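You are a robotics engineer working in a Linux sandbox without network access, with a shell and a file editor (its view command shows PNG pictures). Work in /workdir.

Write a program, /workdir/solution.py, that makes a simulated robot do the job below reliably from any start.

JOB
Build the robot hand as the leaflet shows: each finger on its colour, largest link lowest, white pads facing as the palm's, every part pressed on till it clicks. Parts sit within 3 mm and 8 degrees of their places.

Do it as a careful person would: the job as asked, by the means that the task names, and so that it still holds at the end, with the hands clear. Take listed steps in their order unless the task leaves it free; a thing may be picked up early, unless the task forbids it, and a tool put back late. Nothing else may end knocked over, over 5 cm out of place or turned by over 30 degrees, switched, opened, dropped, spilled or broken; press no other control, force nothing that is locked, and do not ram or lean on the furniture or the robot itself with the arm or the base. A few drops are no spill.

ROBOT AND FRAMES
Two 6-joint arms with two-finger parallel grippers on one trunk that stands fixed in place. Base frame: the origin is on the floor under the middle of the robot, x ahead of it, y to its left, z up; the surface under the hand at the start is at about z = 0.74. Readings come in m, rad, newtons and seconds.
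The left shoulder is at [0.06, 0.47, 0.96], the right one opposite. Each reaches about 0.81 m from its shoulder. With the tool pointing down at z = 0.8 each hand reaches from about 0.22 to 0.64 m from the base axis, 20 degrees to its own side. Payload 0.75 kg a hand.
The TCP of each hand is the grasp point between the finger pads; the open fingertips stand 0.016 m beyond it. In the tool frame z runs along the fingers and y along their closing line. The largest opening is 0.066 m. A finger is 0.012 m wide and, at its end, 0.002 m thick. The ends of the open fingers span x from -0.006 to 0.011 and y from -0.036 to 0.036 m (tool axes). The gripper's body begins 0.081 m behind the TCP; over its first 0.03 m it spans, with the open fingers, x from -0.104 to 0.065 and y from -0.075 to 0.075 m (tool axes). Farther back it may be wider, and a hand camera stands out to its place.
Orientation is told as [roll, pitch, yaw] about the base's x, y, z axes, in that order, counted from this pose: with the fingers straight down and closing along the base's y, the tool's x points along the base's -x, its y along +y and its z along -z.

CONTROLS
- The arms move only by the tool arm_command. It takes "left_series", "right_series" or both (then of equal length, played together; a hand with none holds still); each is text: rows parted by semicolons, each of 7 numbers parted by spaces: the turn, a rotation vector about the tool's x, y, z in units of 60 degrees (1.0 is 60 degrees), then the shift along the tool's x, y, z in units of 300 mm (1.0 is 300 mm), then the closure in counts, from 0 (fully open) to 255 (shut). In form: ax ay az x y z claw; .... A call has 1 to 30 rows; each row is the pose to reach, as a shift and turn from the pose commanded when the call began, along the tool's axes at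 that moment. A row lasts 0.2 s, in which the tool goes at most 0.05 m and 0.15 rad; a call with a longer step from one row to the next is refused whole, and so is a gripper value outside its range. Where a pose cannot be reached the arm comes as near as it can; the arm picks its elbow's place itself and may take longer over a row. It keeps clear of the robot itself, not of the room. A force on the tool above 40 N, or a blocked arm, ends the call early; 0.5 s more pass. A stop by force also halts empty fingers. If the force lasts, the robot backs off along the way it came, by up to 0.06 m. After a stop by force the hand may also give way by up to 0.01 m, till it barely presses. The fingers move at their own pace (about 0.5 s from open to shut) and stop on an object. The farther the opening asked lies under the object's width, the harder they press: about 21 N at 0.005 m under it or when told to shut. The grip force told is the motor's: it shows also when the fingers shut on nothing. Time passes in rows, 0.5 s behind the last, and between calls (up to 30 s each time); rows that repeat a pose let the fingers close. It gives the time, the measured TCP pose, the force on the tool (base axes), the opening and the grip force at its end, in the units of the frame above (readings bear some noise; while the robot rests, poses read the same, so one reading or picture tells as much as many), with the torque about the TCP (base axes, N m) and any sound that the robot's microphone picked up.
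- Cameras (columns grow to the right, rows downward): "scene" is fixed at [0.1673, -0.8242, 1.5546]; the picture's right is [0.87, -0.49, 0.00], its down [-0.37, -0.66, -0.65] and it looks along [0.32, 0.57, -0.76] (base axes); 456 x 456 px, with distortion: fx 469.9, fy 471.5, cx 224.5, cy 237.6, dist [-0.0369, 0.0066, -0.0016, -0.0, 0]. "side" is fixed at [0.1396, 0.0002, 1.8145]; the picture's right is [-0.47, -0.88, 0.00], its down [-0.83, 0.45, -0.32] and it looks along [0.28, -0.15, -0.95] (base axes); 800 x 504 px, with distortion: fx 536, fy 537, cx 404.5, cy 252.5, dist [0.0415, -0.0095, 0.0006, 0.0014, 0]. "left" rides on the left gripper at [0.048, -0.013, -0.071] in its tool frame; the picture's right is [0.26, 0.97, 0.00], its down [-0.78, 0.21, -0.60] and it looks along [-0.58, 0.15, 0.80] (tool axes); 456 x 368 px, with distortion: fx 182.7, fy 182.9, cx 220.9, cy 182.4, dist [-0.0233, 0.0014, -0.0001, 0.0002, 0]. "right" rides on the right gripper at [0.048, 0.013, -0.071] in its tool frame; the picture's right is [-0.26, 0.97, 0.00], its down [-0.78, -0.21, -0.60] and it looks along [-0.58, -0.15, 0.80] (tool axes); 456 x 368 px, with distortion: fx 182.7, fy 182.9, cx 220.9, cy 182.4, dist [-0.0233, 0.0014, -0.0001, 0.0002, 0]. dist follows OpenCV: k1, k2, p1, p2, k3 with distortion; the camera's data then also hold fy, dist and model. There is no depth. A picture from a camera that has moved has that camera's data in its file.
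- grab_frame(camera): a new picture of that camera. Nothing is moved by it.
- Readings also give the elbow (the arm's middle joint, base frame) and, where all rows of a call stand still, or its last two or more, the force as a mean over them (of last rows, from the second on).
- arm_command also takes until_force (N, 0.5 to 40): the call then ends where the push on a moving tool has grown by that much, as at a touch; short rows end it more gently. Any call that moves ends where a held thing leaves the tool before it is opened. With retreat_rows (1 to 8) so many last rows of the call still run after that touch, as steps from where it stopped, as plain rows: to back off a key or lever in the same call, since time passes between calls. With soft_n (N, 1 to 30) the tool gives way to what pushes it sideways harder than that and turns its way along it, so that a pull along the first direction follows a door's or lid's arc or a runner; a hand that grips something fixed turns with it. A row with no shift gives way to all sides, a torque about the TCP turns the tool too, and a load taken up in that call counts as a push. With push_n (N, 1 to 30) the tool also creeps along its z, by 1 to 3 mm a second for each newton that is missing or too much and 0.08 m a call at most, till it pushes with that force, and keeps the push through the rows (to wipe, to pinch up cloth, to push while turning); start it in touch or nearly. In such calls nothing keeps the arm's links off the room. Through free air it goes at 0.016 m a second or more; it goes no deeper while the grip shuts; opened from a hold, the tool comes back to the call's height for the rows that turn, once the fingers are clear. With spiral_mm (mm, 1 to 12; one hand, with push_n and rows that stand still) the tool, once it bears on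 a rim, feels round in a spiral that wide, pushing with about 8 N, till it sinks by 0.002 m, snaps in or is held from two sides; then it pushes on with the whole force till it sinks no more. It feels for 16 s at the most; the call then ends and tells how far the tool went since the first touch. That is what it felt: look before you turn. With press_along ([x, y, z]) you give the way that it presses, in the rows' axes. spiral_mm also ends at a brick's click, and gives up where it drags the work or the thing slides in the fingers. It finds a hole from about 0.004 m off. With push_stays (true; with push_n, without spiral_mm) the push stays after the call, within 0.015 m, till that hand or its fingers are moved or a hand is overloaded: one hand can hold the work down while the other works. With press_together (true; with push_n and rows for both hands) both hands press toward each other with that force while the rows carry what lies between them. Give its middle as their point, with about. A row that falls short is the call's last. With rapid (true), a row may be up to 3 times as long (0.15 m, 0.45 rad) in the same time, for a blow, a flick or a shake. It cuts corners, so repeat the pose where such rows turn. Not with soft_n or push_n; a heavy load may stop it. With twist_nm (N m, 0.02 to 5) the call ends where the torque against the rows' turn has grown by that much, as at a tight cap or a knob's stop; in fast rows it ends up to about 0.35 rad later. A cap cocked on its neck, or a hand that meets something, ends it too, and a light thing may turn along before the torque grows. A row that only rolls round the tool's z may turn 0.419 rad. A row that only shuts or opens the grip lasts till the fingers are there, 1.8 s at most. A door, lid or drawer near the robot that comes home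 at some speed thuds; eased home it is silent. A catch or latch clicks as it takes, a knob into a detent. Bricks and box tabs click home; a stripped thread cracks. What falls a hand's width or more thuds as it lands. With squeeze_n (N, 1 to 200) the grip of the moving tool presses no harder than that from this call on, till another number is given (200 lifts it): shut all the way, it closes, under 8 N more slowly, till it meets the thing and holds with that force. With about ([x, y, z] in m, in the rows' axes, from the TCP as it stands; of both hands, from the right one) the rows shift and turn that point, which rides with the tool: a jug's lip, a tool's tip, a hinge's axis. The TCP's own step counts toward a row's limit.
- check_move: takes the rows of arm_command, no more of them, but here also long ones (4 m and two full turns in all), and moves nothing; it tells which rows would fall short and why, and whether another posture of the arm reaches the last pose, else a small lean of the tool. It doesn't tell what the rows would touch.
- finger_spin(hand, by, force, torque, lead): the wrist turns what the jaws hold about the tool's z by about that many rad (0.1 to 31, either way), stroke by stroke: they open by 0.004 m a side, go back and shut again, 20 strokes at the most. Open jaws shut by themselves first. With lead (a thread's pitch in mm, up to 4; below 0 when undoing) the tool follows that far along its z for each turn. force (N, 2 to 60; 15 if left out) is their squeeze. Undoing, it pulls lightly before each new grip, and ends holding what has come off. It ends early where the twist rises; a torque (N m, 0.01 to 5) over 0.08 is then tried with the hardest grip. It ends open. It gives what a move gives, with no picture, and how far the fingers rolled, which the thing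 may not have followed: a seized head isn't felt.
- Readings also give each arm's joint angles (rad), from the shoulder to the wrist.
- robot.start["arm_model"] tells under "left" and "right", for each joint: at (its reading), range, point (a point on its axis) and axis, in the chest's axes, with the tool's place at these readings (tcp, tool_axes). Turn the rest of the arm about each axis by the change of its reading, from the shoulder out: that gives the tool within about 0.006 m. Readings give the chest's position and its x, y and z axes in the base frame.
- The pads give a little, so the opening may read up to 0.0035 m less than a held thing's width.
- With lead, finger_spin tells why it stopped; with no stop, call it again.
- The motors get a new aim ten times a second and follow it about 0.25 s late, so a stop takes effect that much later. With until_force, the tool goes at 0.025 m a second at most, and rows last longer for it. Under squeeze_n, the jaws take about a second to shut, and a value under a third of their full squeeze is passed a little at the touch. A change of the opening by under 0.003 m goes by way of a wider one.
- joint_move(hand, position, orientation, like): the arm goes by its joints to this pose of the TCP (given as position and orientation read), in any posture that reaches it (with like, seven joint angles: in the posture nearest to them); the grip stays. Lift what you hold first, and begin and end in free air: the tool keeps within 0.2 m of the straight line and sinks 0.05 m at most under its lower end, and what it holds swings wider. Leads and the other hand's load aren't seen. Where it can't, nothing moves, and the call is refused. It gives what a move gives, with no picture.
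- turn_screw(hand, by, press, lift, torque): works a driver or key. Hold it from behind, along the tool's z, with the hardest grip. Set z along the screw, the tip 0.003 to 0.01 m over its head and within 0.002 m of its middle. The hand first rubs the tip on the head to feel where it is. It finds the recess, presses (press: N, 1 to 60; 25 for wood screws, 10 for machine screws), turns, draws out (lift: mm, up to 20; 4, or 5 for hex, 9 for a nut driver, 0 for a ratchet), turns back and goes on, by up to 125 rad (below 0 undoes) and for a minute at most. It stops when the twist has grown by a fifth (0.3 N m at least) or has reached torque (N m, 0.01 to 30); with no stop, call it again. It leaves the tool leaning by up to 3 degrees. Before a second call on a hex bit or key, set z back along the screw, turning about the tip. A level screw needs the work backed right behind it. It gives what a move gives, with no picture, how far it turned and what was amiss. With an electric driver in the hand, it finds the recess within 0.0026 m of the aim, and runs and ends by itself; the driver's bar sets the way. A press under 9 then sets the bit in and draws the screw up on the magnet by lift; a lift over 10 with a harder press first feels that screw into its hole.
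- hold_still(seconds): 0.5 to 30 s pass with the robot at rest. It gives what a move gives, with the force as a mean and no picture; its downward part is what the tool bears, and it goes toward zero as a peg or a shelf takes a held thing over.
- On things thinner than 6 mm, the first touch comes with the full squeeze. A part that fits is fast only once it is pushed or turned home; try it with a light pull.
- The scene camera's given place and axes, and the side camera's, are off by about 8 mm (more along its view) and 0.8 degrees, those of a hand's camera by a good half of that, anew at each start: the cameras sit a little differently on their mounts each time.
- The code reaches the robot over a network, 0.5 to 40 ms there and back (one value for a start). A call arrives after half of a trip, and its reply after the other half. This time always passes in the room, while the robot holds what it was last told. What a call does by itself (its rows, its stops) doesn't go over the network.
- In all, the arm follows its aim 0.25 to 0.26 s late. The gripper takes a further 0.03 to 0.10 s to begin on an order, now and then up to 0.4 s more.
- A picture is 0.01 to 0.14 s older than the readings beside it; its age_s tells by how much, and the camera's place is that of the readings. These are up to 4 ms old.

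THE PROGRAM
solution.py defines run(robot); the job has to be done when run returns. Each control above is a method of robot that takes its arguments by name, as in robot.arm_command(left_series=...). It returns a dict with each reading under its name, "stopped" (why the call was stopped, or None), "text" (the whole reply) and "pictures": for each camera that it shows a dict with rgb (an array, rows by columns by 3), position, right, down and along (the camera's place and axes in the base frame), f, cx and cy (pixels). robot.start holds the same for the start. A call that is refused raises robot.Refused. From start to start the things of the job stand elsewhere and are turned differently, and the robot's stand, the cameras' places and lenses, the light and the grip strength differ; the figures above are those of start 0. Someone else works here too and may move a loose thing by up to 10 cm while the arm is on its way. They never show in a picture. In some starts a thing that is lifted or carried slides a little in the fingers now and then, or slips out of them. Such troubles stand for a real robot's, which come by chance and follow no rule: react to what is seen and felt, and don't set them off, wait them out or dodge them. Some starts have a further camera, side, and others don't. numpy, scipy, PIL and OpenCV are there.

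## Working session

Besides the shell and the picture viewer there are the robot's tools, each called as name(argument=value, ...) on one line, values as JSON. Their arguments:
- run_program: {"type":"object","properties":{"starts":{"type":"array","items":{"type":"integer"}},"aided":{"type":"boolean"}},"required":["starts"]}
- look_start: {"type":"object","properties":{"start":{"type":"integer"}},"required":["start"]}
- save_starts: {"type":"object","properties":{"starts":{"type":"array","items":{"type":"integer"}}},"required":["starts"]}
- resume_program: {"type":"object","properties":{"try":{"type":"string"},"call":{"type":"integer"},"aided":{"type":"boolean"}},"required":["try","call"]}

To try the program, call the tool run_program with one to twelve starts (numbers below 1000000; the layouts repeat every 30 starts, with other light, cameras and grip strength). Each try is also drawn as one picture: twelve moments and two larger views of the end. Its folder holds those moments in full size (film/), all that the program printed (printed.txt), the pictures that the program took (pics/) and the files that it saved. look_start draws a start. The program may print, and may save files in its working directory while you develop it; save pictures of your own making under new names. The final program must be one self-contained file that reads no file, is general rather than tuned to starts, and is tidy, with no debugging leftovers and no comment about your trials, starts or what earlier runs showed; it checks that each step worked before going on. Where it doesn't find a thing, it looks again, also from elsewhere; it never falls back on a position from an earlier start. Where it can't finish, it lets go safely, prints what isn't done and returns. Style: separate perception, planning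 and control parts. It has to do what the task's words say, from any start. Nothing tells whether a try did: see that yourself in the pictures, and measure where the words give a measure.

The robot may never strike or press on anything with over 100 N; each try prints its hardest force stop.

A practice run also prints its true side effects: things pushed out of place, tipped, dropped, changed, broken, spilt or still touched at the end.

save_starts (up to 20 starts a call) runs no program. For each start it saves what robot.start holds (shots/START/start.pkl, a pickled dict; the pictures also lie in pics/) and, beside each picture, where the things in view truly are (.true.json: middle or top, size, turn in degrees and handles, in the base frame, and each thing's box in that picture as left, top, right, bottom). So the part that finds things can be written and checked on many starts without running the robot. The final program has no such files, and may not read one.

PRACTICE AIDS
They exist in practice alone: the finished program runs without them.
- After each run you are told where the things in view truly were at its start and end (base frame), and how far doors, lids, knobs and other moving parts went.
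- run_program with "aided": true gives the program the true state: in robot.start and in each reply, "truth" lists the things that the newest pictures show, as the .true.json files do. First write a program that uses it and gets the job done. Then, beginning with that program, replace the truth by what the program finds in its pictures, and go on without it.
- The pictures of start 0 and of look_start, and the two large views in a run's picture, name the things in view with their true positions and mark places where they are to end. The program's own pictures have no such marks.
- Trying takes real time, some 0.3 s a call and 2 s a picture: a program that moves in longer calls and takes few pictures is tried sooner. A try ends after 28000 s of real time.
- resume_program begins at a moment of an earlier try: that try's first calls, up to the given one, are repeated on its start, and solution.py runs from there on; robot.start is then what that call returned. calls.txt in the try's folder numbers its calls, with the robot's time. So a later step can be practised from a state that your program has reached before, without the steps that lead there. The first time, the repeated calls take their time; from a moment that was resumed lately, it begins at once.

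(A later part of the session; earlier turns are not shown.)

```bash
cd /workdir; cat src/35_bench.py src/50_control.py
```

```text
# ---- What is known of the bench --------------------------------------------------------------------------------------

class Bench:
    """The palm, the leaflet, and the parts: those that are loose and those that are seated."""

    def __init__(self, palm, leaflet):
        self.palm, self.leaflet = palm, leaflet
        self.loose, self.seated = [], []
        self.tumbled = False
        self.lost_at = {}       # by name, where a part was last known before it went missing
        self.shunned = []       # places where a part could not be put down
        self.misses = collections.Counter()     # by arm and by way of holding, how often a part would not click on
        cells = np.mgrid[TABLE_FROM[0] + 0.06:TABLE_TO[0] - 0.05:0.05, TABLE_FROM[1] + 0.03:0.3:0.05, 0.02:1]
        self.cells = apply(palm, cells.reshape(3, -1).T)
        self.sighted = np.zeros(len(self.cells), bool)

    @property
    def assembly(self):
        return [(palm_shape(), self.palm)] + [part.body for part in self.seated]

    @property
    def fixtures(self):
        return self.assembly + ([] if self.leaflet is None else [(leaflet_shape(), self.leaflet)])

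    def bodies(self, but=None):
        return self.fixtures + [part.body for part in self.loose if part is not but]

    def move_palm(self, palm):
        for part in self.seated:
            part.pose = palm @ inverse(self.palm) @ part.pose
        self.palm = palm

    def on_table(self, points, margin=0.0):
        local = apply(inverse(self.palm), points)[..., :2]
        return ((local > TABLE_FROM + margin) & (local < TABLE_TO - margin)).all(-1)

    def candidates(self, kind, colour):
        """The loose parts that could go on this seat, the best seen first."""
        parts = [part for part in self.loose
                 if part.kind is kind and part.colour in (colour, WHITE) and not part.hopeless]
        return sorted(parts, key=lambda part: -part.weight)[:len(self.open_seats(kind)) if kind is FINGERTIP else 1]

    def finger(self, colour):
        """The parts that are seated on this socket, from the lowest up."""
        socket = seat_of(self.palm, colour, KNUCKLE)
        return [part for part in self.seated if length((part.pose - socket)[:2, 3]) < 0.015]

    def open_seats(self, kind):
        """The colours of the fingers that still lack this kind of part, in the order in which they are built."""
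        return [colour for colour in (YELLOW, BLUE, GREEN, RED) if len(self.finger(colour)) <= LAYERS.index(kind)]

    def fingers_for(self, part):
        return [colour for colour in self.open_seats(part.kind) if part.colour in (colour, WHITE)]

    def wanted(self):
        """The loose parts that have a seat waiting."""
        return [part for part in self.loose
                if any(part in self.candidates(part.kind, colour) for colour in self.fingers_for(part))]

    def complete(self, weight):
        """Whether every part that is still needed has been seen at least this well."""
        return all(sum(part.weight > weight for part in self.candidates(kind, colour))
                   >= (len(self.open_seats(kind)) if kind is FINGERTIP else 1)
                   for kind in LAYERS for colour in self.open_seats(kind))

    def observe(self, view, hand):
        """Brings the loose parts up to date with a view; hand is the bodies at the camera. Gives the open mask."""
        mask = view.open_mask(hand + self.fixtures + [(trunk_shape(), np.eye(4))])
        places = [(colour, point) for colour, point in seeds(view, mask) if self.on_table(point) and in_reach(point)]
        due = [part for part in self.loose
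               if length(part.centre - view.eye) < 0.33 and free_share(view, mask, part) > 0.95]
        places += [(part.colour, part.centre) for part in due
                   if all(colour != part.colour or length(point - part.centre) > 0.015 for colour, point in places)]
        found = find_parts(view, mask, places, 0.36 if self.tumbled else 0)
        for known in due:
            sight = known.centre - view.eye
            covered = cast([part.body for part in found], view.eye, unit(sight)[None])[0][0] < length(sight) - 0.03
            if not covered and all(length((part.centre - known.centre)[:2]) > 0.025 for part in found):
                known.weight /= 2
                if known.weight < 0.3 or is_gone(view, mask, known):
                    note("gone", str(known), 1000 * known.centre, known.weight)
                    self.loose.remove(known)
                    self.lost_at[str(known)] = known.centre
        for part in found:
            self.merge(part, 0.018 + 0.03 * length(part.centre - view.eye))
        self.sighted |= (sample(mask, view.project(self.cells)[None])[0] > 0.9) & (length(self.cells - view.eye) < 0.42)
        return mask

    def merge(self, part, reach):
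        def apart(other):
            return length((part.centre - other.centre)[:2]) - 0.01 * (str(other) == str(part))

        part.doubtful = self.tumbled
        known = min(self.loose, key=apart, default=None)
        if known is None or apart(known) > reach:
            self.loose.append(part)
            return
        better, turn = part.weight > min(0.8 * known.weight, 12), heading(part.pose[:3, 0] @ known.pose[:3, :3])
        quarters = round(turn / (np.pi / 2))
        if (str(known) == str(part) and known.upright and part.upright and apart(known) < 0.008
                and (part.kind is FINGERTIP or abs(turn - quarters * np.pi / 2) < 25 * DEGREE)):
            votes = known.votes + np.roll(part.votes, quarters)
            if better:
                known.pose, known.weight = quarter_turned(part.pose, -quarters), part.weight
            best = votes.argmax()
            known.pose, known.votes = quarter_turned(known.pose, best), np.roll(votes - votes[best], -best)
        elif known.studied and known.colour == part.colour and length((part.centre - known.centre)[:2]) < 0.012:
            known.weight = max(known.weight, part.weight)
        elif better:
            vars(known).update(vars(part))
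# ======================================================================================================================
# Control
# ======================================================================================================================

# The joints are soft. Each sags under the hand's weight (rad per m of lever), and trails its command by its play.
STIFFNESS = np.array([50.0, 250.0, 170.0, 40.0, 120.0, 20.0])      # N m per rad
SAG = np.array([0, 0.042, 0.029, 0.04, 0.02, 0])
PLAY = np.array([0.0025, 0.0025, 0.0036, 0.001, 0.0024, 0.002])
PLAY_BY_LEVER = np.array([0, 0.024, 0.015, 0.06, 0.04, 0])
FAST, SLOW, GENTLE = 0.046, 0.02, 0.006     # metres per row
PRESSES, FLATTEN = (7, 11, 15, 19, 23, 27), 14      # newtons
FUNNEL, DETENT = 0.007, 0.0055      # under these heights a part has entered on its peg, and has come to its catch


class Mishap(Exception):
    """A move was cut short, or did not get where it should."""


def torques(side, joints, point, force):
    """What a force on a point of the tool frame does to each joint."""
    elbow, wrist, tool, axes = arm_frames(side, joints)
    levers = apply(tool, point) - np.array([SHOULDERS[side]] * 2 + [elbow] + [wrist] * 3)
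    return (axes * np.cross(levers, force)).sum(1)


class Arm:
    """One arm. Its postures and poses are the true ones: the readings with the joints' zero errors put right."""

    def __init__(self, robot, side):
        self.robot, self.side = robot, side
        self.errors, self.eye = np.zeros(6), nominal_eye(side)
        self.mount, self.mount_share = self.eye, 0.0
        self.bias, self.trend = np.zeros(6), np.zeros(6)
        self.opening, self.clicked = OPEN_GAP, False
        self.part, self.grasp, self.held = None, None, None     # what it holds, how, and that pose in the tool frame
        self.take(robot.start)
        self.command = self.reading

    def read(self, pose):
        return backward(self.side, pose, UPPER_ARM + FOREARM - 1e-5)

    def call(self, control, **arguments):
        try:
            reply = control(**arguments)
        except self.robot.Refused as refusal:
            raise Mishap(refusal) from refusal
        self.take(reply)
        return reply

    def take(self, reply):
        self.gap, self.force = reply[f"{self.side}_finger_gap"], np.array(reply[f"{self.side}_ft_force"])
        rotation = Rotation.from_euler("xyz", reply[f"{self.side}_orientation"]).as_matrix() @ DOWN
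        self.reading = self.read(frame(reply[f"{self.side}_position"], rotation))

    @property
    def joints(self):
        return self.reading + self.errors

    @property
    def tool(self):
        return forward(self.side, self.joints)

    @property
    def jaws(self):
        return jaws_shape(round(self.gap * 1000, 1)), self.tool

    @property
    def bodies(self):
        return [self.jaws] + ([(self.part.shape, self.tool @ self.held)] if self.part else [])

    def picture(self):
        picture = self.robot.grab_frame(camera=self.side)["pictures"][self.side]
        note_picture(self, picture)
        return picture

    def view(self):
        picture = self.picture()
        return View(picture, self.tool @ self.eye)

    def synchronise(self):
        """Gives the arm an absolute command, a little over where it is, for the relative rows to start from."""
        higher = rise(self.side, self.reading, forward(self.side, self.reading)[2, 3] + 0.01)[-1]
        pose = forward(self.side, np.clip(higher, LOWEST - 0.03, HIGHEST + 0.03))
        orientation = Rotation.from_matrix(pose[:3, :3] @ DOWN).as_euler("xyz").tolist()
        self.call(self.robot.joint_move, hand=self.side, position=pose[:3, 3].tolist(), orientation=orientation,
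                  like=np.insert(self.reading, 2, 0).tolist())
        self.command = self.read(pose)

    def send(self, commands, pace, rest=1):
        """Plays joint commands as rows of even length, at the present opening, and listens for a click."""
        commands = densified(np.vstack([self.command, commands]), 0.05)
        poses = np.array([forward(self.side, command) for command in commands])
        turns = [length(turn_of(b[:3, :3] @ a[:3, :3].T)) for a, b in zip(poses, poses[1:])]
        steps = np.maximum(length(np.diff(poses[:, :3, 3], axis=0)) / pace, np.array(turns) / min(5 * pace, 0.135))
        along = np.concatenate([[0], np.cumsum(steps + 1e-9)])
        marks = np.append(np.linspace(0, along[-1], int(along[-1]) + 2)[1:], [along[-1]] * rest)
        rows = np.column_stack([np.interp(marks, along, joint) for joint in commands.T])
        claw = round(255 * (1 - self.opening / OPEN_GAP))
        for chunk in np.array_split(rows, (len(rows) + 29) // 30):
            shifts = [inverse(forward(self.side, self.command)) @ forward(self.side, row) for row in chunk]
            numbers = [(*turn_of(shift[:3, :3]) / (60 * DEGREE), *shift[:3, 3] / 0.3) for shift in shifts]
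            series = ";".join(" ".join(f"{x:.6f}" for x in row) + f" {claw}" for row in numbers)
            reply = self.call(self.robot.arm_command, **{f"{self.side}_series": series})
            self.command = chunk[-1]
            note_move(self, len(chunk), reply)
            self.clicked |= "snap" in reply["text"] or "click" in reply["text"]
            if reply["stopped"] or "out of reach" in reply["text"]:
                self.command, self.trend = self.reading, np.zeros(6)
                raise Mishap(reply["stopped"] or "a pose is out of the arm's reach")

    def command_for(self, joints):
        """The command under which the joints come to rest in this posture, if they keep their present trend."""
        levers = torques(self.side, joints, -Z * HAND / 2, -Z)
        return joints - self.errors + self.bias - SAG * levers + self.trend * (PLAY + PLAY_BY_LEVER * np.abs(levers))

    def follow(self, path, pace=FAST, free=True):
        """Goes through the postures, taking up each joint's play where it turns round.

        What a move through free air misses its end by is made up for in the next ones.
        """
        commands, last = [], self.joints
        for before, joints in zip([last, *path], path):
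            moves = np.abs(joints - last) > 0.001
            self.trend, last = np.where(moves, np.sign(joints - last), self.trend), np.where(moves, joints, last)
            commands += [self.command_for(before), self.command_for(joints)]
        self.send(commands, pace)
        note_goal(self, path[-1], free)
        if free:
            self.bias = self.bias + 0.8 * np.clip(path[-1] - self.joints, -0.02, 0.02)

    def move(self, pose, pace=SLOW, free=True):
        self.follow(straight(self.side, self.tool, pose), pace, free)

    def lift(self, height):
        self.follow(rise(self.side, self.joints, self.tool[2, 3] + height), SLOW, free=False)

    def miss(self, pose, point=PINCH):
        return apply(self.tool, point) - apply(pose, point)

    def come_down(self, pose, within, point=PINCH):
        """Comes down on the pose from above, again if this point of the tool frame ends farther beside it than that."""
        for _ in range(3):
            self.move(raised(pose, 0.011))
            self.move(pose, GENTLE)
            if length(self.miss(pose, point)[:2]) < within:
                return
        if length(self.miss(pose, point)) > 0.005:
            raise Mishap("the arm does not get to its pose")

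    def press(self, force, sink=0.0):
        """Changes the command so that the tool, once it has sunk by so much, pushes straight down with this force."""
        lack = torques(self.side, self.joints, PINCH, self.force - force * Z) / STIFFNESS
        self.send([self.command + lack + self.read(raised(self.tool, -sink)) - self.joints], GENTLE, rest=2)

    def press_on(self, goal):
        """Lowers the held part over its peg and presses ever harder. Whether it clicked; it gives up on the rim."""
        foot, self.clicked = self.held[:3, 3], False
        self.come_down(raised(goal, PEG + 0.005), 0.0012, foot)
        note_state(self, "above", goal, foot)
        self.move(raised(goal, 0.005), GENTLE, free=False)
        note_state(self, "on peg", goal, foot)
        lowest = self.miss(goal, foot)
        for force in PRESSES:
            self.press(force, np.clip(lowest[2], 0, 0.003))
            note_state(self, f"press {force} {self.clicked}", goal, foot)
            miss = self.miss(goal, foot)
            if self.clicked:
                self.press(FLATTEN)
                note_state(self, "flatten", goal, foot)
                return True
            if length(miss[:2]) > 0.006 or miss[2] < -0.007:
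                break
            if miss[2] < lowest[2] - 0.001:
                lowest = miss
            elif miss[2] > (DETENT if force > 16 or length((miss - lowest)[:2]) > 0.002 else FUNNEL):
                break
        return False

    def press_at(self, pose):
        """With the jaws shut on something that yields: brings the tool to the pose and presses down there."""
        aim = pose
        for _ in range(3):
            self.move(aim, GENTLE, free=False)
            self.press(FLATTEN)
            note_state(self, "pressed", pose, PINCH)
            beside = self.miss(pose) * (1, 1, 0)
            if length(beside) < 0.0008:
                return
            aim = frame(-0.7 * beside) @ aim

    def lower_to_touch(self):
        """Goes straight down till the tool, or what it holds, bears on something."""
        for _ in range(40):
            if self.force[2] > 8 or min(apply(pose, shape.corners)[:, 2].min() for shape, pose in self.bodies) < TABLE:
                return
            self.move(raised(self.tool, -0.006), GENTLE, free=False)

    def relax(self):
        """Takes off all push."""
        self.trend = np.zeros(6)
        self.send([self.command_for(self.joints)], SLOW)

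    def set_jaws(self, opening):
        self.opening = min(opening, OPEN_GAP)
        self.send([self.command], SLOW)
```

run_program(starts=[340,301,303,305,307,309,311,313,315,317,319,321], aided=true)

```text
start 340: the program ran to its end; ended at 981 s after 455 calls; force stops 0; side effects: none; picture: runs/024_start340/film.png
truly, at the start (base frame, m): red knuckle middle [0.34, -0.342, 0.768], turned -71.0 degrees; red long link middle [0.281, -0.432, 0.763], turned -122.0 degrees; red short link middle [0.51, -0.222, 0.758], turned 157.0 degrees; fingertip middle [0.47, -0.142, 0.755], turned 172.0 degrees; green knuckle middle [0.315, 0.154, 0.768], turned 130.0 degrees; green long link middle [0.389, -0.638, 0.763], turned -81.0 degrees; green short link middle [0.362, -0.014, 0.758], turned 74.0 degrees; fingertip middle [0.435, -0.469, 0.755], turned 173.0 degrees; blue knuckle middle [0.218, -0.598, 0.768], turned -130.0 degrees; blue long link middle [0.487, -0.295, 0.763], turned -81.0 degrees; blue short link middle [0.387, 0.065, 0.758], turned -80.0 degrees; fingertip middle [0.302, -0.058, 0.755], turned 32.0 degrees; yellow knuckle middle [0.508, -0.047, 0.768], turned -51.0 degrees; yellow long link middle [0.457, -0.361, 0.763], turned -162.0 degrees; yellow short link middle [0.209, -0.194, 0.758], turned 130.0 degrees; fingertip middle [0.299, 0.22, 0.755], turned 95.0 degrees
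truly, at the end (base frame, m): red knuckle middle [0.377, -0.108, 0.864], turned -91.0 degrees; red long link middle [0.377, -0.108, 0.905], turned -90.0 degrees; red short link middle [0.373, -0.109, 0.935], turned -90.0 degrees; fingertip middle [0.375, -0.16, 0.957], turned 138.0 degrees; green knuckle middle [0.377, -0.16, 0.864], turned -90.0 degrees; green long link middle [0.377, -0.16, 0.904], turned -90.0 degrees; green short link middle [0.374, -0.16, 0.935], turned -90.0 degrees; fingertip middle [0.375, -0.269, 0.914], turned -121.0 degrees; blue knuckle middle [0.377, -0.212, 0.863], turned -90.0 degrees; blue long link middle [0.377, -0.212, 0.904], turned -90.0 degrees; blue short link middle [0.374, -0.212, 0.935], turned -91.0 degrees; fingertip middle [0.375, -0.212, 0.957], turned -26.0 degrees; yellow knuckle middle [0.377, -0.268, 0.821], turned -90.0 degrees; yellow long link middle [0.377, -0.268, 0.862], turned -90.0 degrees; yellow short link middle [0.374, -0.269, 0.892], turned -90.0 degrees; fingertip middle [0.373, -0.109, 0.957], turned -156.0 degrees
The hand is built.

start 301: the program ran to its end; ended at 1078 s after 556 calls; force stops 0; side effects: none; picture: runs/024_start301/film.png
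truly, at the start (base frame, m): red knuckle middle [0.351, -0.22, 0.768], turned -40.0 degrees; red long link middle [0.561, -0.144, 0.763], turned 87.0 degrees; red short link middle [0.295, -0.356, 0.758], turned 49.0 degrees; fingertip middle [0.392, 0.329, 0.755], turned -152.0 degrees; green knuckle middle [0.402, -0.002, 0.768], turned 23.0 degrees; green long link middle [0.617, -0.384, 0.763], turned -112.0 degrees; green short link middle [0.405, 0.072, 0.758], turned 21.0 degrees; fingertip middle [0.471, -0.201, 0.755], turned 155.0 degrees; blue knuckle middle [0.37, -0.388, 0.768], turned 157.0 degrees; blue long link middle [0.49, -0.436, 0.763], turned 70.0 degrees; blue short link middle [0.321, -0.115, 0.758], turned 121.0 degrees; fingertip middle [0.569, -0.093, 0.755], turned -87.0 degrees; yellow knuckle middle [0.501, 0.14, 0.768], turned -164.0 degrees; yellow long link middle [0.439, -0.328, 0.763], turned -36.0 degrees; yellow short link middle [0.623, -0.124, 0.758], turned 146.0 degrees; fingertip middle [0.332, -0.014, 0.755], turned 36.0 degrees
truly, at the end (base frame, m): red knuckle middle [0.477, -0.008, 0.864], turned -90.0 degrees; red long link middle [0.477, -0.008, 0.905], turned -90.0 degrees; red short link middle [0.474, -0.007, 0.935], turned -90.0 degrees; fingertip middle [0.475, -0.007, 0.957], turned -154.0 degrees; green knuckle middle [0.478, -0.06, 0.864], turned -90.0 degrees; green long link middle [0.478, -0.06, 0.905], turned -90.0 degrees; green short link middle [0.475, -0.06, 0.935], turned -90.0 degrees; fingertip middle [0.476, -0.061, 0.957], turned 168.0 degrees; blue knuckle middle [0.477, -0.112, 0.864], turned -90.0 degrees; blue long link middle [0.477, -0.112, 0.905], turned -90.0 degrees; blue short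 link middle [0.474, -0.112, 0.935], turned -90.0 degrees; fingertip middle [0.475, -0.168, 0.914], turned 135.0 degrees; yellow knuckle middle [0.477, -0.168, 0.821], turned -91.0 degrees; yellow long link middle [0.477, -0.168, 0.861], turned -90.0 degrees; yellow short link middle [0.474, -0.168, 0.892], turned -90.0 degrees; fingertip middle [0.475, -0.112, 0.957], turned -97.0 degrees
The hand is built.

start 303: the program ran to its end; ended at 1017 s after 516 calls; force stops 0; side effects: none; picture: runs/024_start303/film.png
truly, at the start (base frame, m): red knuckle middle [0.458, -0.284, 0.768], turned -16.0 degrees; red long link middle [0.4, -0.396, 0.763], turned -86.0 degrees; red short link middle [0.309, -0.237, 0.758], turned 1.0 degrees; fingertip middle [0.61, 0.235, 0.755], turned -86.0 degrees; green knuckle middle [0.347, -0.001, 0.768], turned 115.0 degrees; green long link middle [0.37, -0.241, 0.763], turned 36.0 degrees; green short link middle [0.397, 0.35, 0.758], turned 18.0 degrees; fingertip middle [0.554, -0.134, 0.755], turned -42.0 degrees; blue knuckle middle [0.478, -0.22, 0.768], turned 9.0 degrees; blue long link middle [0.489, -0.164, 0.763], turned -173.0 degrees; blue short link middle [0.33, 0.142, 0.758], turned -150.0 degrees; fingertip middle [0.626, -0.014, 0.755], turned 164.0 degrees; yellow knuckle middle [0.514, 0.463, 0.768], turned -5.0 degrees; yellow long link middle [0.519, -0.37, 0.763], turned 134.0 degrees; yellow short link middle [0.508, 0.201, 0.758], turned 9.0 degrees; fingertip middle [0.366, -0.081, 0.755], turned -29.0 degrees
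truly, at the end (base frame, m): red knuckle middle [0.478, 0.042, 0.864], turned -90.0 degrees; red long link middle [0.478, 0.042, 0.905], turned -90.0 degrees; red short link middle [0.474, 0.042, 0.935], turned -90.0 degrees; fingertip middle [0.477, -0.01, 0.957], turned 178.0 degrees; green knuckle middle [0.478, -0.01, 0.864], turned -90.0 degrees; green long link middle [0.478, -0.01, 0.905], turned -90.0 degrees; green short link middle [0.475, -0.01, 0.935], turned -91.0 degrees; fingertip middle [0.475, -0.062, 0.957], turned -44.0 degrees; blue knuckle middle [0.478, -0.062, 0.864], turned -90.0 degrees; blue long link middle [0.478, -0.062, 0.904], turned -90.0 degrees; blue short link middle [0.474, -0.062, 0.935], turned -89.0 degrees; fingertip middle [0.475, -0.119, 0.914], turned 98.0 degrees; yellow knuckle middle [0.478, -0.118, 0.821], turned -90.0 degrees; yellow long link middle [0.478, -0.118, 0.862], turned -90.0 degrees; yellow short link middle [0.474, -0.118, 0.892], turned -90.0 degrees; fingertip middle [0.475, 0.042, 0.957], turned -105.0 degrees
The hand is built.

start 305: the program ran to its end; ended at 1216 s after 632 calls; force stops 0; side effects: none; picture: runs/024_start305/film.png
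truly, at the start (base frame, m): red knuckle middle [0.599, -0.344, 0.768], turned -72.0 degrees; red long link middle [0.358, -0.44, 0.763], turned 85.0 degrees; red short link middle [0.581, -0.151, 0.758], turned -58.0 degrees; fingertip middle [0.568, 0.171, 0.755], turned 109.0 degrees; green knuckle middle [0.446, 0.113, 0.768], turned 68.0 degrees; green long link middle [0.546, -0.285, 0.763], turned -65.0 degrees; green short link middle [0.347, 0.314, 0.758], turned -146.0 degrees; fingertip middle [0.359, -0.529, 0.755], turned -130.0 degrees; blue knuckle middle [0.531, -0.504, 0.768], turned 70.0 degrees; blue long link middle [0.524, -0.398, 0.763], turned -33.0 degrees; blue short link middle [0.268, 0.107, 0.758], turned -81.0 degrees; fingertip middle [0.325, 0.195, 0.755], turned -95.0 degrees; yellow knuckle middle [0.268, 0.168, 0.768], turned 175.0 degrees; yellow long link middle [0.478, -0.335, 0.763], turned -142.0 degrees; yellow short link middle [0.561, -0.051, 0.758], turned -76.0 degrees; fingertip middle [0.334, -0.241, 0.755], turned 122.0 degrees
truly, at the end (base frame, m): red knuckle middle [0.428, -0.058, 0.864], turned -90.0 degrees; red long link middle [0.428, -0.058, 0.905], turned -90.0 degrees; red short link middle [0.424, -0.057, 0.935], turned -90.0 degrees; fingertip middle [0.425, -0.11, 0.957], turned 4.0 degrees; green knuckle middle [0.428, -0.11, 0.864], turned -91.0 degrees; green long link middle [0.428, -0.11, 0.905], turned -90.0 degrees; green short link middle [0.424, -0.11, 0.935], turned -90.0 degrees; fingertip middle [0.425, -0.218, 0.914], turned -73.0 degrees; blue knuckle middle [0.427, -0.162, 0.864], turned -90.0 degrees; blue long link middle [0.428, -0.162, 0.905], turned -90.0 degrees; blue short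 link middle [0.424, -0.162, 0.935], turned -90.0 degrees; fingertip middle [0.425, -0.057, 0.957], turned 133.0 degrees; yellow knuckle middle [0.427, -0.218, 0.821], turned -90.0 degrees; yellow long link middle [0.427, -0.218, 0.861], turned -90.0 degrees; yellow short link middle [0.424, -0.218, 0.892], turned -89.0 degrees; fingertip middle [0.425, -0.162, 0.957], turned 18.0 degrees
The hand is built.

start 307: the program ran to its end; ended at 926 s after 454 calls; force stops 0; side effects: none; picture: runs/024_start307/film.png
truly, at the start (base frame, m): red knuckle middle [0.387, 0.009, 0.768], turned 168.0 degrees; red long link middle [0.439, -0.325, 0.763], turned 71.0 degrees; red short link middle [0.499, -0.412, 0.758], turned -177.0 degrees; fingertip middle [0.307, 0.176, 0.755], turned 57.0 degrees; green knuckle middle [0.514, 0.052, 0.768], turned -157.0 degrees; green long link middle [0.318, -0.077, 0.763], turned -100.0 degrees; green short link middle [0.304, 0.052, 0.758], turned 151.0 degrees; fingertip middle [0.325, -0.326, 0.755], turned 139.0 degrees; blue knuckle middle [0.409, -0.214, 0.768], turned -134.0 degrees; blue long link middle [0.518, -0.234, 0.763], turned -151.0 degrees; blue short link middle [0.538, 0.209, 0.758], turned -97.0 degrees; fingertip middle [0.462, 0.143, 0.755], turned 92.0 degrees; yellow knuckle middle [0.435, 0.222, 0.768], turned -112.0 degrees; yellow long link middle [0.509, -0.332, 0.763], turned -1.0 degrees; yellow short link middle [0.616, -0.091, 0.758], turned 27.0 degrees; fingertip middle [0.596, -0.204, 0.755], turned -99.0 degrees
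truly, at the end (base frame, m): red knuckle middle [0.478, -0.058, 0.864], turned -91.0 degrees; red long link middle [0.478, -0.058, 0.905], turned -91.0 degrees; red short link middle [0.474, -0.058, 0.935], turned -91.0 degrees; fingertip middle [0.475, -0.11, 0.957], turned -46.0 degrees; green knuckle middle [0.478, -0.11, 0.864], turned -91.0 degrees; green long link middle [0.478, -0.11, 0.905], turned -90.0 degrees; green short link middle [0.474, -0.11, 0.935], turned -90.0 degrees; fingertip middle [0.475, -0.218, 0.914], turned 167.0 degrees; blue knuckle middle [0.477, -0.162, 0.864], turned -91.0 degrees; blue long link middle [0.477, -0.162, 0.904], turned -90.0 degrees; blue short link middle [0.474, -0.162, 0.935], turned -89.0 degrees; fingertip middle [0.476, -0.058, 0.957], turned -20.0 degrees; yellow knuckle middle [0.477, -0.218, 0.82], turned -91.0 degrees; yellow long link middle [0.477, -0.218, 0.861], turned -91.0 degrees; yellow short link middle [0.474, -0.218, 0.892], turned -90.0 degrees; fingertip middle [0.475, -0.162, 0.957], turned -74.0 degrees
The hand is built.

start 309: the program ran to its end; ended at 1801 s after 901 calls; force stops 0; side effects: none; picture: runs/024_start309/film.png
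truly, at the start (base frame, m): red knuckle middle [0.315, -0.304, 0.768], turned -124.0 degrees; red long link middle [0.36, -0.46, 0.763], turned -76.0 degrees; red short link middle [0.536, -0.293, 0.758], turned 102.0 degrees; fingertip middle [0.465, 0.003, 0.755], turned -82.0 degrees; green knuckle middle [0.389, 0.054, 0.768], turned -99.0 degrees; green long link middle [0.481, -0.266, 0.763], turned 40.0 degrees; green short link middle [0.309, -0.224, 0.758], turned -31.0 degrees; fingertip middle [0.308, -0.113, 0.755], turned 145.0 degrees; blue knuckle middle [0.571, -0.118, 0.768], turned -100.0 degrees; blue long link middle [0.552, -0.355, 0.763], turned -129.0 degrees; blue short link middle [0.624, 0.011, 0.758], turned -138.0 degrees; fingertip middle [0.376, 0.118, 0.755], turned 135.0 degrees; yellow knuckle middle [0.651, 0.235, 0.768], turned -155.0 degrees; yellow long link middle [0.488, -0.398, 0.763], turned 136.0 degrees; yellow short link middle [0.376, -0.163, 0.758], turned 144.0 degrees; fingertip middle [0.574, -0.225, 0.755], turned -110.0 degrees
truly, at the end (base frame, m): red knuckle middle [0.478, -0.058, 0.864], turned -90.0 degrees; red long link middle [0.478, -0.058, 0.905], turned -90.0 degrees; red short link middle [0.475, -0.058, 0.935], turned -90.0 degrees; fingertip middle [0.465, 0.003, 0.755], turned -82.0 degrees; green knuckle middle [0.477, -0.11, 0.863], turned -90.0 degrees; green long link middle [0.477, -0.11, 0.904], turned -89.0 degrees; green short link middle [0.474, -0.11, 0.935], turned -90.0 degrees; fingertip middle [0.308, -0.113, 0.755], turned 145.0 degrees; blue knuckle middle [0.477, -0.162, 0.863], turned -90.0 degrees; blue long link middle [0.477, -0.162, 0.905], turned -90.0 degrees;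 blue short link middle [0.653, -0.044, 0.758], turned -136.0 degrees; fingertip middle [0.376, 0.118, 0.755], turned 135.0 degrees; yellow knuckle middle [0.477, -0.218, 0.821], turned -90.0 degrees; yellow long link middle [0.477, -0.218, 0.861], turned -90.0 degrees; yellow short link middle [0.474, -0.218, 0.892], turned -90.0 degrees; fingertip middle [0.574, -0.225, 0.755], turned -110.0 degrees
^^^^^^^^^^^^^^^^^^^^^^^^^^^^^^^^^^
  File "solution.py", line 1833, in search
    self.observe(arm)
    ~~~~~~~~~~~~^^^^^
  File "solution.py", line 1747, in observe
    view = arm.view()
  File "solution.py", line 1545, in view
    picture = self.picture()
  File "solution.py", line 1540, in picture
    picture = self.robot.grab_frame(camera=self.side)["pictures"][self.side]
              ~~~~~~~~~~~~~~~~~~~~~^^^^^^^^^^^^^^^^^^
  File "solution.py", line 2271, in f
    if _S['n'] > 900: raise RuntimeError('call cap')
                      ^^^^^^^^^^^^^^^^^^^^^^^^^^^^^^
RuntimeError: call cap

start 311: the program ran to its end; ended at 1229 s after 585 calls; force stops 0; side effects: none; picture: runs/024_start311/film.png
truly, at the start (base frame, m): red knuckle middle [0.274, -0.217, 0.768], turned 133.0 degrees; red long link middle [0.354, -0.302, 0.763], turned -14.0 degrees; red short link middle [0.5, -0.246, 0.758], turned -125.0 degrees; fingertip middle [0.271, -0.062, 0.755], turned -54.0 degrees; green knuckle middle [0.532, -0.15, 0.768], turned -161.0 degrees; green long link middle [0.522, -0.487, 0.763], turned 12.0 degrees; green short link middle [0.547, 0.165, 0.758], turned 150.0 degrees; fingertip middle [0.411, -0.35, 0.755], turned 52.0 degrees; blue knuckle middle [0.266, -0.341, 0.768], turned 103.0 degrees; blue long link middle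 [0.45, -0.525, 0.763], turned 93.0 degrees; blue short link middle [0.445, 0.096, 0.758], turned 64.0 degrees; fingertip middle [0.367, 0.029, 0.755], turned -153.0 degrees; yellow knuckle middle [0.323, 0.169, 0.768], turned 149.0 degrees; yellow long link middle [0.363, -0.579, 0.763], turned -159.0 degrees; yellow short link middle [0.533, -0.084, 0.758], turned -56.0 degrees; fingertip middle [0.298, -0.01, 0.755], turned -58.0 degrees
truly, at the end (base frame, m): red knuckle middle [0.427, -0.058, 0.864], turned -90.0 degrees; red long link middle [0.428, -0.058, 0.905], turned -90.0 degrees; red short link middle [0.424, -0.058, 0.935], turned -90.0 degrees; fingertip middle [0.425, -0.162, 0.957], turned -29.0 degrees; green knuckle middle [0.427, -0.11, 0.863], turned -90.0 degrees; green long link middle [0.427, -0.11, 0.904], turned -90.0 degrees; green short link middle [0.424, -0.11, 0.935], turned -90.0 degrees; fingertip middle [0.425, -0.11, 0.957], turned 17.0 degrees; blue knuckle middle [0.427, -0.162, 0.863], turned -90.0 degrees; blue long link middle [0.427, -0.162, 0.904], turned -90.0 degrees; blue short link middle [0.424, -0.162, 0.935], turned -90.0 degrees; fingertip middle [0.425, -0.058, 0.957], turned 145.0 degrees; yellow knuckle middle [0.427, -0.218, 0.82], turned -90.0 degrees; yellow long link middle [0.427, -0.218, 0.861], turned -90.0 degrees; yellow short link middle [0.424, -0.218, 0.892], turned -89.0 degrees; fingertip middle [0.425, -0.218, 0.914], turned -81.0 degrees
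The hand is built.

start 313: the program ran to its end; ended at 985 s after 492 calls; force stops 0; side effects: none; picture: runs/024_start313/film.png
truly, at the start (base frame, m): red knuckle middle [0.338, -0.25, 0.768], turned -171.0 degrees; red long link middle [0.303, -0.476, 0.763], turned -53.0 degrees; red short link middle [0.45, -0.504, 0.758], turned -72.0 degrees; fingertip middle [0.371, 0.042, 0.755], turned 102.0 degrees; green knuckle middle [0.618, 0.171, 0.768], turned -117.0 degrees; green long link middle [0.478, -0.409, 0.763], turned 154.0 degrees; green short link middle [0.341, 0.158, 0.758], turned 99.0 degrees; fingertip middle [0.519, -0.339, 0.755], turned -101.0 degrees; blue knuckle middle [0.47, -0.586, 0.768], turned 15.0 degrees; blue long link middle [0.484, 0.056, 0.763], turned -59.0 degrees; blue short link middle [0.588, -0.066, 0.758], turned -146.0 degrees; fingertip middle [0.511, 0.314, 0.755], turned 156.0 degrees; yellow knuckle middle [0.455, 0.193, 0.768], turned 77.0 degrees; yellow long link middle [0.38, -0.326, 0.763], turned 168.0 degrees; yellow short link middle [0.298, 0.09, 0.758], turned 28.0 degrees; fingertip middle [0.321, 0.216, 0.755], turned -120.0 degrees
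truly, at the end (base frame, m): red knuckle middle [0.478, -0.058, 0.864], turned -90.0 degrees; red long link middle [0.478, -0.058, 0.905], turned -91.0 degrees; red short link middle [0.474, -0.058, 0.935], turned -88.0 degrees; fingertip middle [0.476, -0.162, 0.957], turned 128.0 degrees; green knuckle middle [0.477, -0.11, 0.863], turned -90.0 degrees; green long link middle [0.478, -0.11, 0.904], turned -91.0 degrees; green short link middle [0.474, -0.11, 0.935], turned -90.0 degrees; fingertip middle [0.475, -0.218, 0.914], turned -166.0 degrees; blue knuckle middle [0.478, -0.162, 0.864], turned -90.0 degrees; blue long link middle [0.478, -0.162, 0.905], turned -89.0 degrees; blue short link middle [0.475, -0.162, 0.935], turned -90.0 degrees; fingertip middle [0.475, -0.058, 0.957], turned 15.0 degrees; yellow knuckle middle [0.477, -0.218, 0.82], turned -90.0 degrees; yellow long link middle [0.477, -0.218, 0.861], turned -89.0 degrees; yellow short link middle [0.474, -0.218, 0.892], turned -90.0 degrees; fingertip middle [0.475, -0.11, 0.957], turned 12.0 degrees
The hand is built.

start 315: the program ran to its end; ended at 968 s after 467 calls; force stops 0; side effects: none; picture: runs/024_start315/film.png
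truly, at the start (base frame, m): red knuckle middle [0.338, -0.117, 0.768], turned -3.0 degrees; red long link middle [0.405, -0.118, 0.763], turned 9.0 degrees; red short link middle [0.543, 0.053, 0.758], turned 43.0 degrees; fingertip middle [0.646, 0.252, 0.755], turned 74.0 degrees; green knuckle middle [0.34, 0.38, 0.768], turned 70.0 degrees; green long link middle [0.456, -0.117, 0.763], turned -77.0 degrees; green short link middle [0.345, 0.284, 0.758], turned 31.0 degrees; fingertip middle [0.348, -0.364, 0.755], turned -144.0 degrees; blue knuckle middle [0.436, -0.277, 0.768], turned 67.0 degrees; blue long link middle [0.505, -0.315, 0.763], turned -3.0 degrees; blue short link middle [0.307, 0.178, 0.758], turned 96.0 degrees; fingertip middle [0.461, 0.176, 0.755], turned -163.0 degrees; yellow knuckle middle [0.401, 0.185, 0.768], turned -107.0 degrees; yellow long link middle [0.352, -0.305, 0.763], turned 26.0 degrees; yellow short link middle [0.524, 0.156, 0.758], turned -104.0 degrees; fingertip middle [0.239, 0.081, 0.755], turned -110.0 degrees
truly, at the end (base frame, m): red knuckle middle [0.428, 0.092, 0.864], turned -90.0 degrees; red long link middle [0.428, 0.092, 0.904], turned -90.0 degrees; red short link middle [0.424, 0.092, 0.935], turned -89.0 degrees; fingertip middle [0.425, 0.091, 0.957], turned -2.0 degrees; green knuckle middle [0.428, 0.04, 0.864], turned -91.0 degrees; green long link middle [0.428, 0.04, 0.905], turned -91.0 degrees; green short link middle [0.424, 0.04, 0.935], turned -90.0 degrees; fingertip middle [0.425, -0.068, 0.914], turned 96.0 degrees; blue knuckle middle [0.427, -0.012, 0.864], turned -90.0 degrees; blue long link middle [0.427, -0.012, 0.905], turned -89.0 degrees; blue short link middle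 [0.424, -0.012, 0.935], turned -91.0 degrees; fingertip middle [0.425, 0.04, 0.957], turned -12.0 degrees; yellow knuckle middle [0.427, -0.068, 0.821], turned -90.0 degrees; yellow long link middle [0.427, -0.068, 0.861], turned -90.0 degrees; yellow short link middle [0.424, -0.068, 0.892], turned -89.0 degrees; fingertip middle [0.425, -0.012, 0.957], turned 96.0 degrees
The hand is built.

start 317: the program ran to its end; ended at 860 s after 441 calls; force stops 0; side effects: none; picture: runs/024_start317/film.png
truly, at the start (base frame, m): red knuckle middle [0.48, -0.286, 0.768], turned -156.0 degrees; red long link middle [0.346, -0.371, 0.763], turned -39.0 degrees; red short link middle [0.485, -0.439, 0.758], turned -90.0 degrees; fingertip middle [0.397, 0.243, 0.755], turned 2.0 degrees; green knuckle middle [0.381, 0.017, 0.768], turned 152.0 degrees; green long link middle [0.263, -0.23, 0.763], turned -61.0 degrees; green short link middle [0.346, 0.191, 0.758], turned 43.0 degrees; fingertip middle [0.318, -0.591, 0.755], turned 11.0 degrees; blue knuckle middle [0.368, -0.463, 0.768], turned -110.0 degrees; blue long link middle [0.405, -0.306, 0.763], turned -20.0 degrees; blue short link middle [0.452, 0.046, 0.758], turned 170.0 degrees; fingertip middle [0.571, -0.085, 0.755], turned -169.0 degrees; yellow knuckle middle [0.433, 0.107, 0.768], turned -71.0 degrees; yellow long link middle [0.344, -0.282, 0.763], turned -11.0 degrees; yellow short link middle [0.238, 0.036, 0.758], turned -110.0 degrees; fingertip middle [0.558, 0.006, 0.755], turned 15.0 degrees
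truly, at the end (base frame, m): red knuckle middle [0.378, -0.058, 0.864], turned -90.0 degrees; red long link middle [0.378, -0.058, 0.905], turned -90.0 degrees; red short link middle [0.374, -0.057, 0.935], turned -90.0 degrees; fingertip middle [0.375, -0.11, 0.957], turned -166.0 degrees; green knuckle middle [0.377, -0.11, 0.863], turned -90.0 degrees; green long link middle [0.377, -0.11, 0.904], turned -90.0 degrees; green short link middle [0.374, -0.11, 0.935], turned -90.0 degrees; fingertip middle [0.375, -0.218, 0.914], turned 83.0 degrees; blue knuckle middle [0.377, -0.162, 0.863], turned -90.0 degrees; blue long link middle [0.377, -0.162, 0.904], turned -90.0 degrees; blue short link middle [0.374, -0.162, 0.935], turned -90.0 degrees; fingertip middle [0.375, -0.162, 0.957], turned 85.0 degrees; yellow knuckle middle [0.377, -0.218, 0.82], turned -90.0 degrees; yellow long link middle [0.377, -0.218, 0.861], turned -91.0 degrees; yellow short link middle [0.374, -0.218, 0.892], turned -90.0 degrees; fingertip middle [0.375, -0.057, 0.957], turned -98.0 degrees
The hand is built.

start 319: the program ran to its end; ended at 789 s after 414 calls; force stops 0; side effects: none; picture: runs/024_start319/film.png
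truly, at the start (base frame, m): red knuckle middle [0.472, -0.342, 0.768], turned -108.0 degrees; red long link middle [0.46, -0.202, 0.763], turned -123.0 degrees; red short link middle [0.457, -0.469, 0.758], turned -37.0 degrees; fingertip middle [0.301, 0.23, 0.755], turned 108.0 degrees; green knuckle middle [0.321, 0.028, 0.768], turned 43.0 degrees; green long link middle [0.277, -0.586, 0.763], turned -71.0 degrees; green short link middle [0.251, -0.154, 0.758], turned 170.0 degrees; fingertip middle [0.39, -0.262, 0.755], turned 49.0 degrees; blue knuckle middle [0.295, -0.229, 0.768], turned -4.0 degrees; blue long link middle [0.477, -0.076, 0.763], turned -13.0 degrees; blue short link middle [0.453, 0.211, 0.758], turned 100.0 degrees; fingertip middle [0.54, 0.054, 0.755], turned -151.0 degrees; yellow knuckle middle [0.336, 0.095, 0.768], turned 84.0 degrees; yellow long link middle [0.531, -0.156, 0.763], turned -93.0 degrees; yellow short link middle [0.28, -0.102, 0.758], turned -76.0 degrees; fingertip middle [0.484, 0.086, 0.755], turned -163.0 degrees
truly, at the end (base frame, m): red knuckle middle [0.378, -0.058, 0.864], turned -90.0 degrees; red long link middle [0.378, -0.059, 0.905], turned -90.0 degrees; red short link middle [0.374, -0.06, 0.935], turned -91.0 degrees; fingertip middle [0.375, -0.162, 0.957], turned -31.0 degrees; green knuckle middle [0.377, -0.11, 0.863], turned -90.0 degrees; green long link middle [0.377, -0.11, 0.904], turned -90.0 degrees; green short link middle [0.374, -0.11, 0.935], turned -90.0 degrees; fingertip middle [0.375, -0.218, 0.914], turned 79.0 degrees; blue knuckle middle [0.377, -0.162, 0.863], turned -90.0 degrees; blue long link middle [0.377, -0.162, 0.904], turned -90.0 degrees; blue short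 link middle [0.374, -0.162, 0.935], turned -90.0 degrees; fingertip middle [0.375, -0.06, 0.958], turned 159.0 degrees; yellow knuckle middle [0.377, -0.218, 0.821], turned -90.0 degrees; yellow long link middle [0.377, -0.218, 0.862], turned -90.0 degrees; yellow short link middle [0.374, -0.218, 0.892], turned -90.0 degrees; fingertip middle [0.375, -0.11, 0.957], turned -146.0 degrees
The hand is built.

start 321: the program ran to its end; ended at 970 s after 472 calls; force stops 0; side effects: none; picture: runs/024_start321/film.png
truly, at the start (base frame, m): red knuckle middle [0.447, -0.31, 0.768], turned 143.0 degrees; red long link middle [0.314, -0.101, 0.763], turned -129.0 degrees; red short link middle [0.505, -0.236, 0.758], turned 91.0 degrees; fingertip middle [0.551, 0.059, 0.755], turned -144.0 degrees; green knuckle middle [0.613, 0.062, 0.768], turned -158.0 degrees; green long link middle [0.565, -0.21, 0.763], turned 11.0 degrees; green short link middle [0.366, -0.053, 0.758], turned -76.0 degrees; fingertip middle [0.49, -0.407, 0.755], turned -169.0 degrees; blue knuckle middle [0.459, -0.468, 0.768], turned 11.0 degrees; blue long link middle [0.441, -0.2, 0.763], turned -70.0 degrees; blue short link middle [0.38, 0.046, 0.758], turned 123.0 degrees; fingertip middle [0.494, 0.107, 0.755], turned 44.0 degrees; yellow knuckle middle [0.502, 0.22, 0.768], turned 158.0 degrees; yellow long link middle [0.544, -0.34, 0.763], turned 32.0 degrees; yellow short link middle [0.632, -0.185, 0.758], turned 87.0 degrees; fingertip middle [0.441, 0.139, 0.755], turned 122.0 degrees
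truly, at the end (base frame, m): red knuckle middle [0.477, -0.008, 0.864], turned -90.0 degrees; red long link middle [0.477, -0.008, 0.905], turned -90.0 degrees; red short link middle [0.474, -0.008, 0.935], turned -91.0 degrees; fingertip middle [0.475, -0.007, 0.957], turned -144.0 degrees; green knuckle middle [0.477, -0.06, 0.863], turned -90.0 degrees; green long link middle [0.477, -0.06, 0.904], turned -90.0 degrees; green short link middle [0.474, -0.06, 0.935], turned -90.0 degrees; fingertip middle [0.475, -0.168, 0.914], turned -122.0 degrees; blue knuckle middle [0.477, -0.112, 0.864], turned -90.0 degrees; blue long link middle [0.478, -0.112, 0.905], turned -90.0 degrees; blue short link middle [0.474, -0.112, 0.935], turned -90.0 degrees; fingertip middle [0.475, -0.06, 0.957], turned 64.0 degrees; yellow knuckle middle [0.477, -0.168, 0.82], turned -90.0 degrees; yellow long link middle [0.477, -0.168, 0.861], turned -90.0 degrees; yellow short link middle [0.474, -0.168, 0.892], turned -90.0 degrees; fingertip middle [0.475, -0.112, 0.957], turned 55.0 degrees
The hand is built.
```

```bash
cd /workdir; cp -r src /tmp/src_024; grep -nE "STEP|MISHAP|retry|replanned|room|doubt|gone|END|reach|studied" runs/024_start309/log.txt | cut -c1-200 | tail -70
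```

```text
4: 352 153.9 c47 p19 room blue short link [628.6  15.8 758. ] inf 6.02
6: 371 165.0 c50 p20 STEP blue short link left relay cost 5.6 face 90 tilt -42 h 14 [623.5  17.2 759.3]  upright [  0.  -72.2 -68.5 -40.8]
8: 376 172.6 c54 p20 MISHAP the jaws did not meet the part's width
10: 396 180.7 c59 p21 STEP yellow knuckle left relay cost 3.4 face 90 tilt -30 h 27 [647.5 240.3 769.3]  upright [  0. -90. -90. -90.]
13: 407 195.9 c65 p21 MISHAP stopped in row 1 (left hand): the held thing left the tool; the commanded pose is now the measured one
15: 472 223.9 c76 p25 studied yellow knuckle [593.1 248.3 758.3] False [0. 0. 0. 0.]
16: 497 236.5 c78 p26 STEP yellow knuckle left relay cost 7.4 face -180 tilt 33 h 31 [594.1 250.1 759.7] ASKEW [-0.0, -0.98, 0.21] LYING [0. 0. 0. 0.]
21: 547 277.8 c93 p28 STEP yellow knuckle right final cost -0.6 face -180 tilt -0 h 27 [310.3  -2.4 767.5]  upright [  0.  -90.  -80.5 -90. ]
31: 579 307.6 c111 p30 gone blue short link [623.5  17.2 759.3] 23.38
33: 579 307.6 c111 p30 STEP blue knuckle right final cost 0.6 face -90 tilt 15 h 27 [ 571.1 -110.5  768.4]  upright [  0.  -90.  -66.6 -90. ]
44: 614 343.0 c131 p32 STEP green knuckle right final cost 0.0 face -180 tilt -15 h 27 [385.8  57.4 767.6]  upright [  0. -90. -90. -90.]
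55: 676 371.8 c149 p34 STEP red knuckle right final cost 1.5 face -180 tilt -15 h 35 [ 318.9 -300.4  768.4]  upright [  0. -90. -90. -90.]
68: 713 408.0 c168 p35 room blue short link [652.4 -35.4 758. ] inf 20.98
72: 750 425.6 c174 p37 studied blue short link [653.  -34.8 759. ] True [  0.  -37.8 -27.7 -30.2]
73: 752 425.6 c174 p37 room blue short link [653.  -34.8 759. ] inf 16.01
75: 765 435.2 c176 p38 STEP yellow long link right final cost -0.5 face -180 tilt -0 h 21 [ 494.1 -391.5  763.1]  upright [  0.  -90.  -34.8 -90. ]
88: 806 467.3 c195 p40 STEP blue long link right final cost -0.6 face 90 tilt -0 h 21 [ 556.4 -348.2  762.9]  upright [  0.  -90.  -72.5 -90. ]
93: 829 480.1 c202 p41 replanned (True, np.float64(0.012342505452574138))
105: 861 505.5 c216 p43 STEP green long link right final cost 0.9 face -90 tilt 30 h 27 [ 483.8 -260.4  763.3]  upright [  0.  -90.  -59.8 -86.2]
118: 906 549.2 c237 p45 STEP red long link right final cost 0.2 face 0 tilt 15 h 21 [ 367.5 -456.   763.1]  upright [  0.  -90.  -81.2 -90. ]
132: 946 579.0 c256 p46 room blue short link [653.  -34.8 759. ] inf 16.01
134: 961 587.1 c258 p47 STEP yellow short link right final cost -0.2 face -180 tilt -15 h 14 [ 378.1 -161.2  756.9]  upright [  0.  -70.9 -51.7 -67.3]
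146:1007 620.9 c276 p49 STEP green short link right final cost -0.2 face 0 tilt 15 h 14 [ 311.9 -222.   757.4]  upright [  0.  -69.2 -50.5 -73.3]
158:1060 657.0 c296 p51 STEP red short link right final cost 0.7 face -90 tilt 15 h 14 [ 540.1 -286.7  757.2]  upright [  0.  -59.6 -37.  -51.2]
173:1265 792.3 c365 p73 studied blue short link [653.5 -34.6 758.9] True [  0.  -48.5 -28.7 -38.3]
177:1389 892.6 c415 p93 studied blue short link [653.8 -34.5 758.5] True [  0.  -43.6 -26.5 -34.2]
181:1479 983.0 c465 p113 studied blue short link [653.8 -34.5 758.8] True [  0.  -46.  -26.8 -32.6]
185:1570 1079.9 c517 p133 studied blue short link [653.6 -34.5 758.8] True [  0.  -43.6 -26.8 -34.4]
189:1659 1172.9 c569 p154 studied blue short link [653.9 -34.6 758.7] True [  0.  -44.2 -26.7 -32. ]
193:1750 1267.9 c619 p174 studied blue short link [653.7 -34.5 758.8] True [  0.  -47.  -28.7 -33.6]
197:1855 1362.7 c671 p195 studied blue short link [653.4 -34.5 759.2] True [  0.  -48.2 -27.3 -36.5]
201:1959 1455.6 c723 p216 studied blue short link [653.8 -34.4 758.9] True [  0.  -46.  -27.4 -39.8]
205:2055 1550.5 c773 p236 studied blue short link [653.5 -34.5 758.9] True [  0.  -49.3 -27.2 -38.1]
209:2153 1644.1 c823 p256 studied blue short link [653.8 -34.5 758.9] True [  0.  -46.9 -27.5 -36.4]
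213:2260 1741.4 c873 p276 studied blue short link [653.6 -34.5 758.9] True [  0.  -47.1 -27.5 -36.3]
250:2317 1801.3 c901 p287 END cpu 381
```

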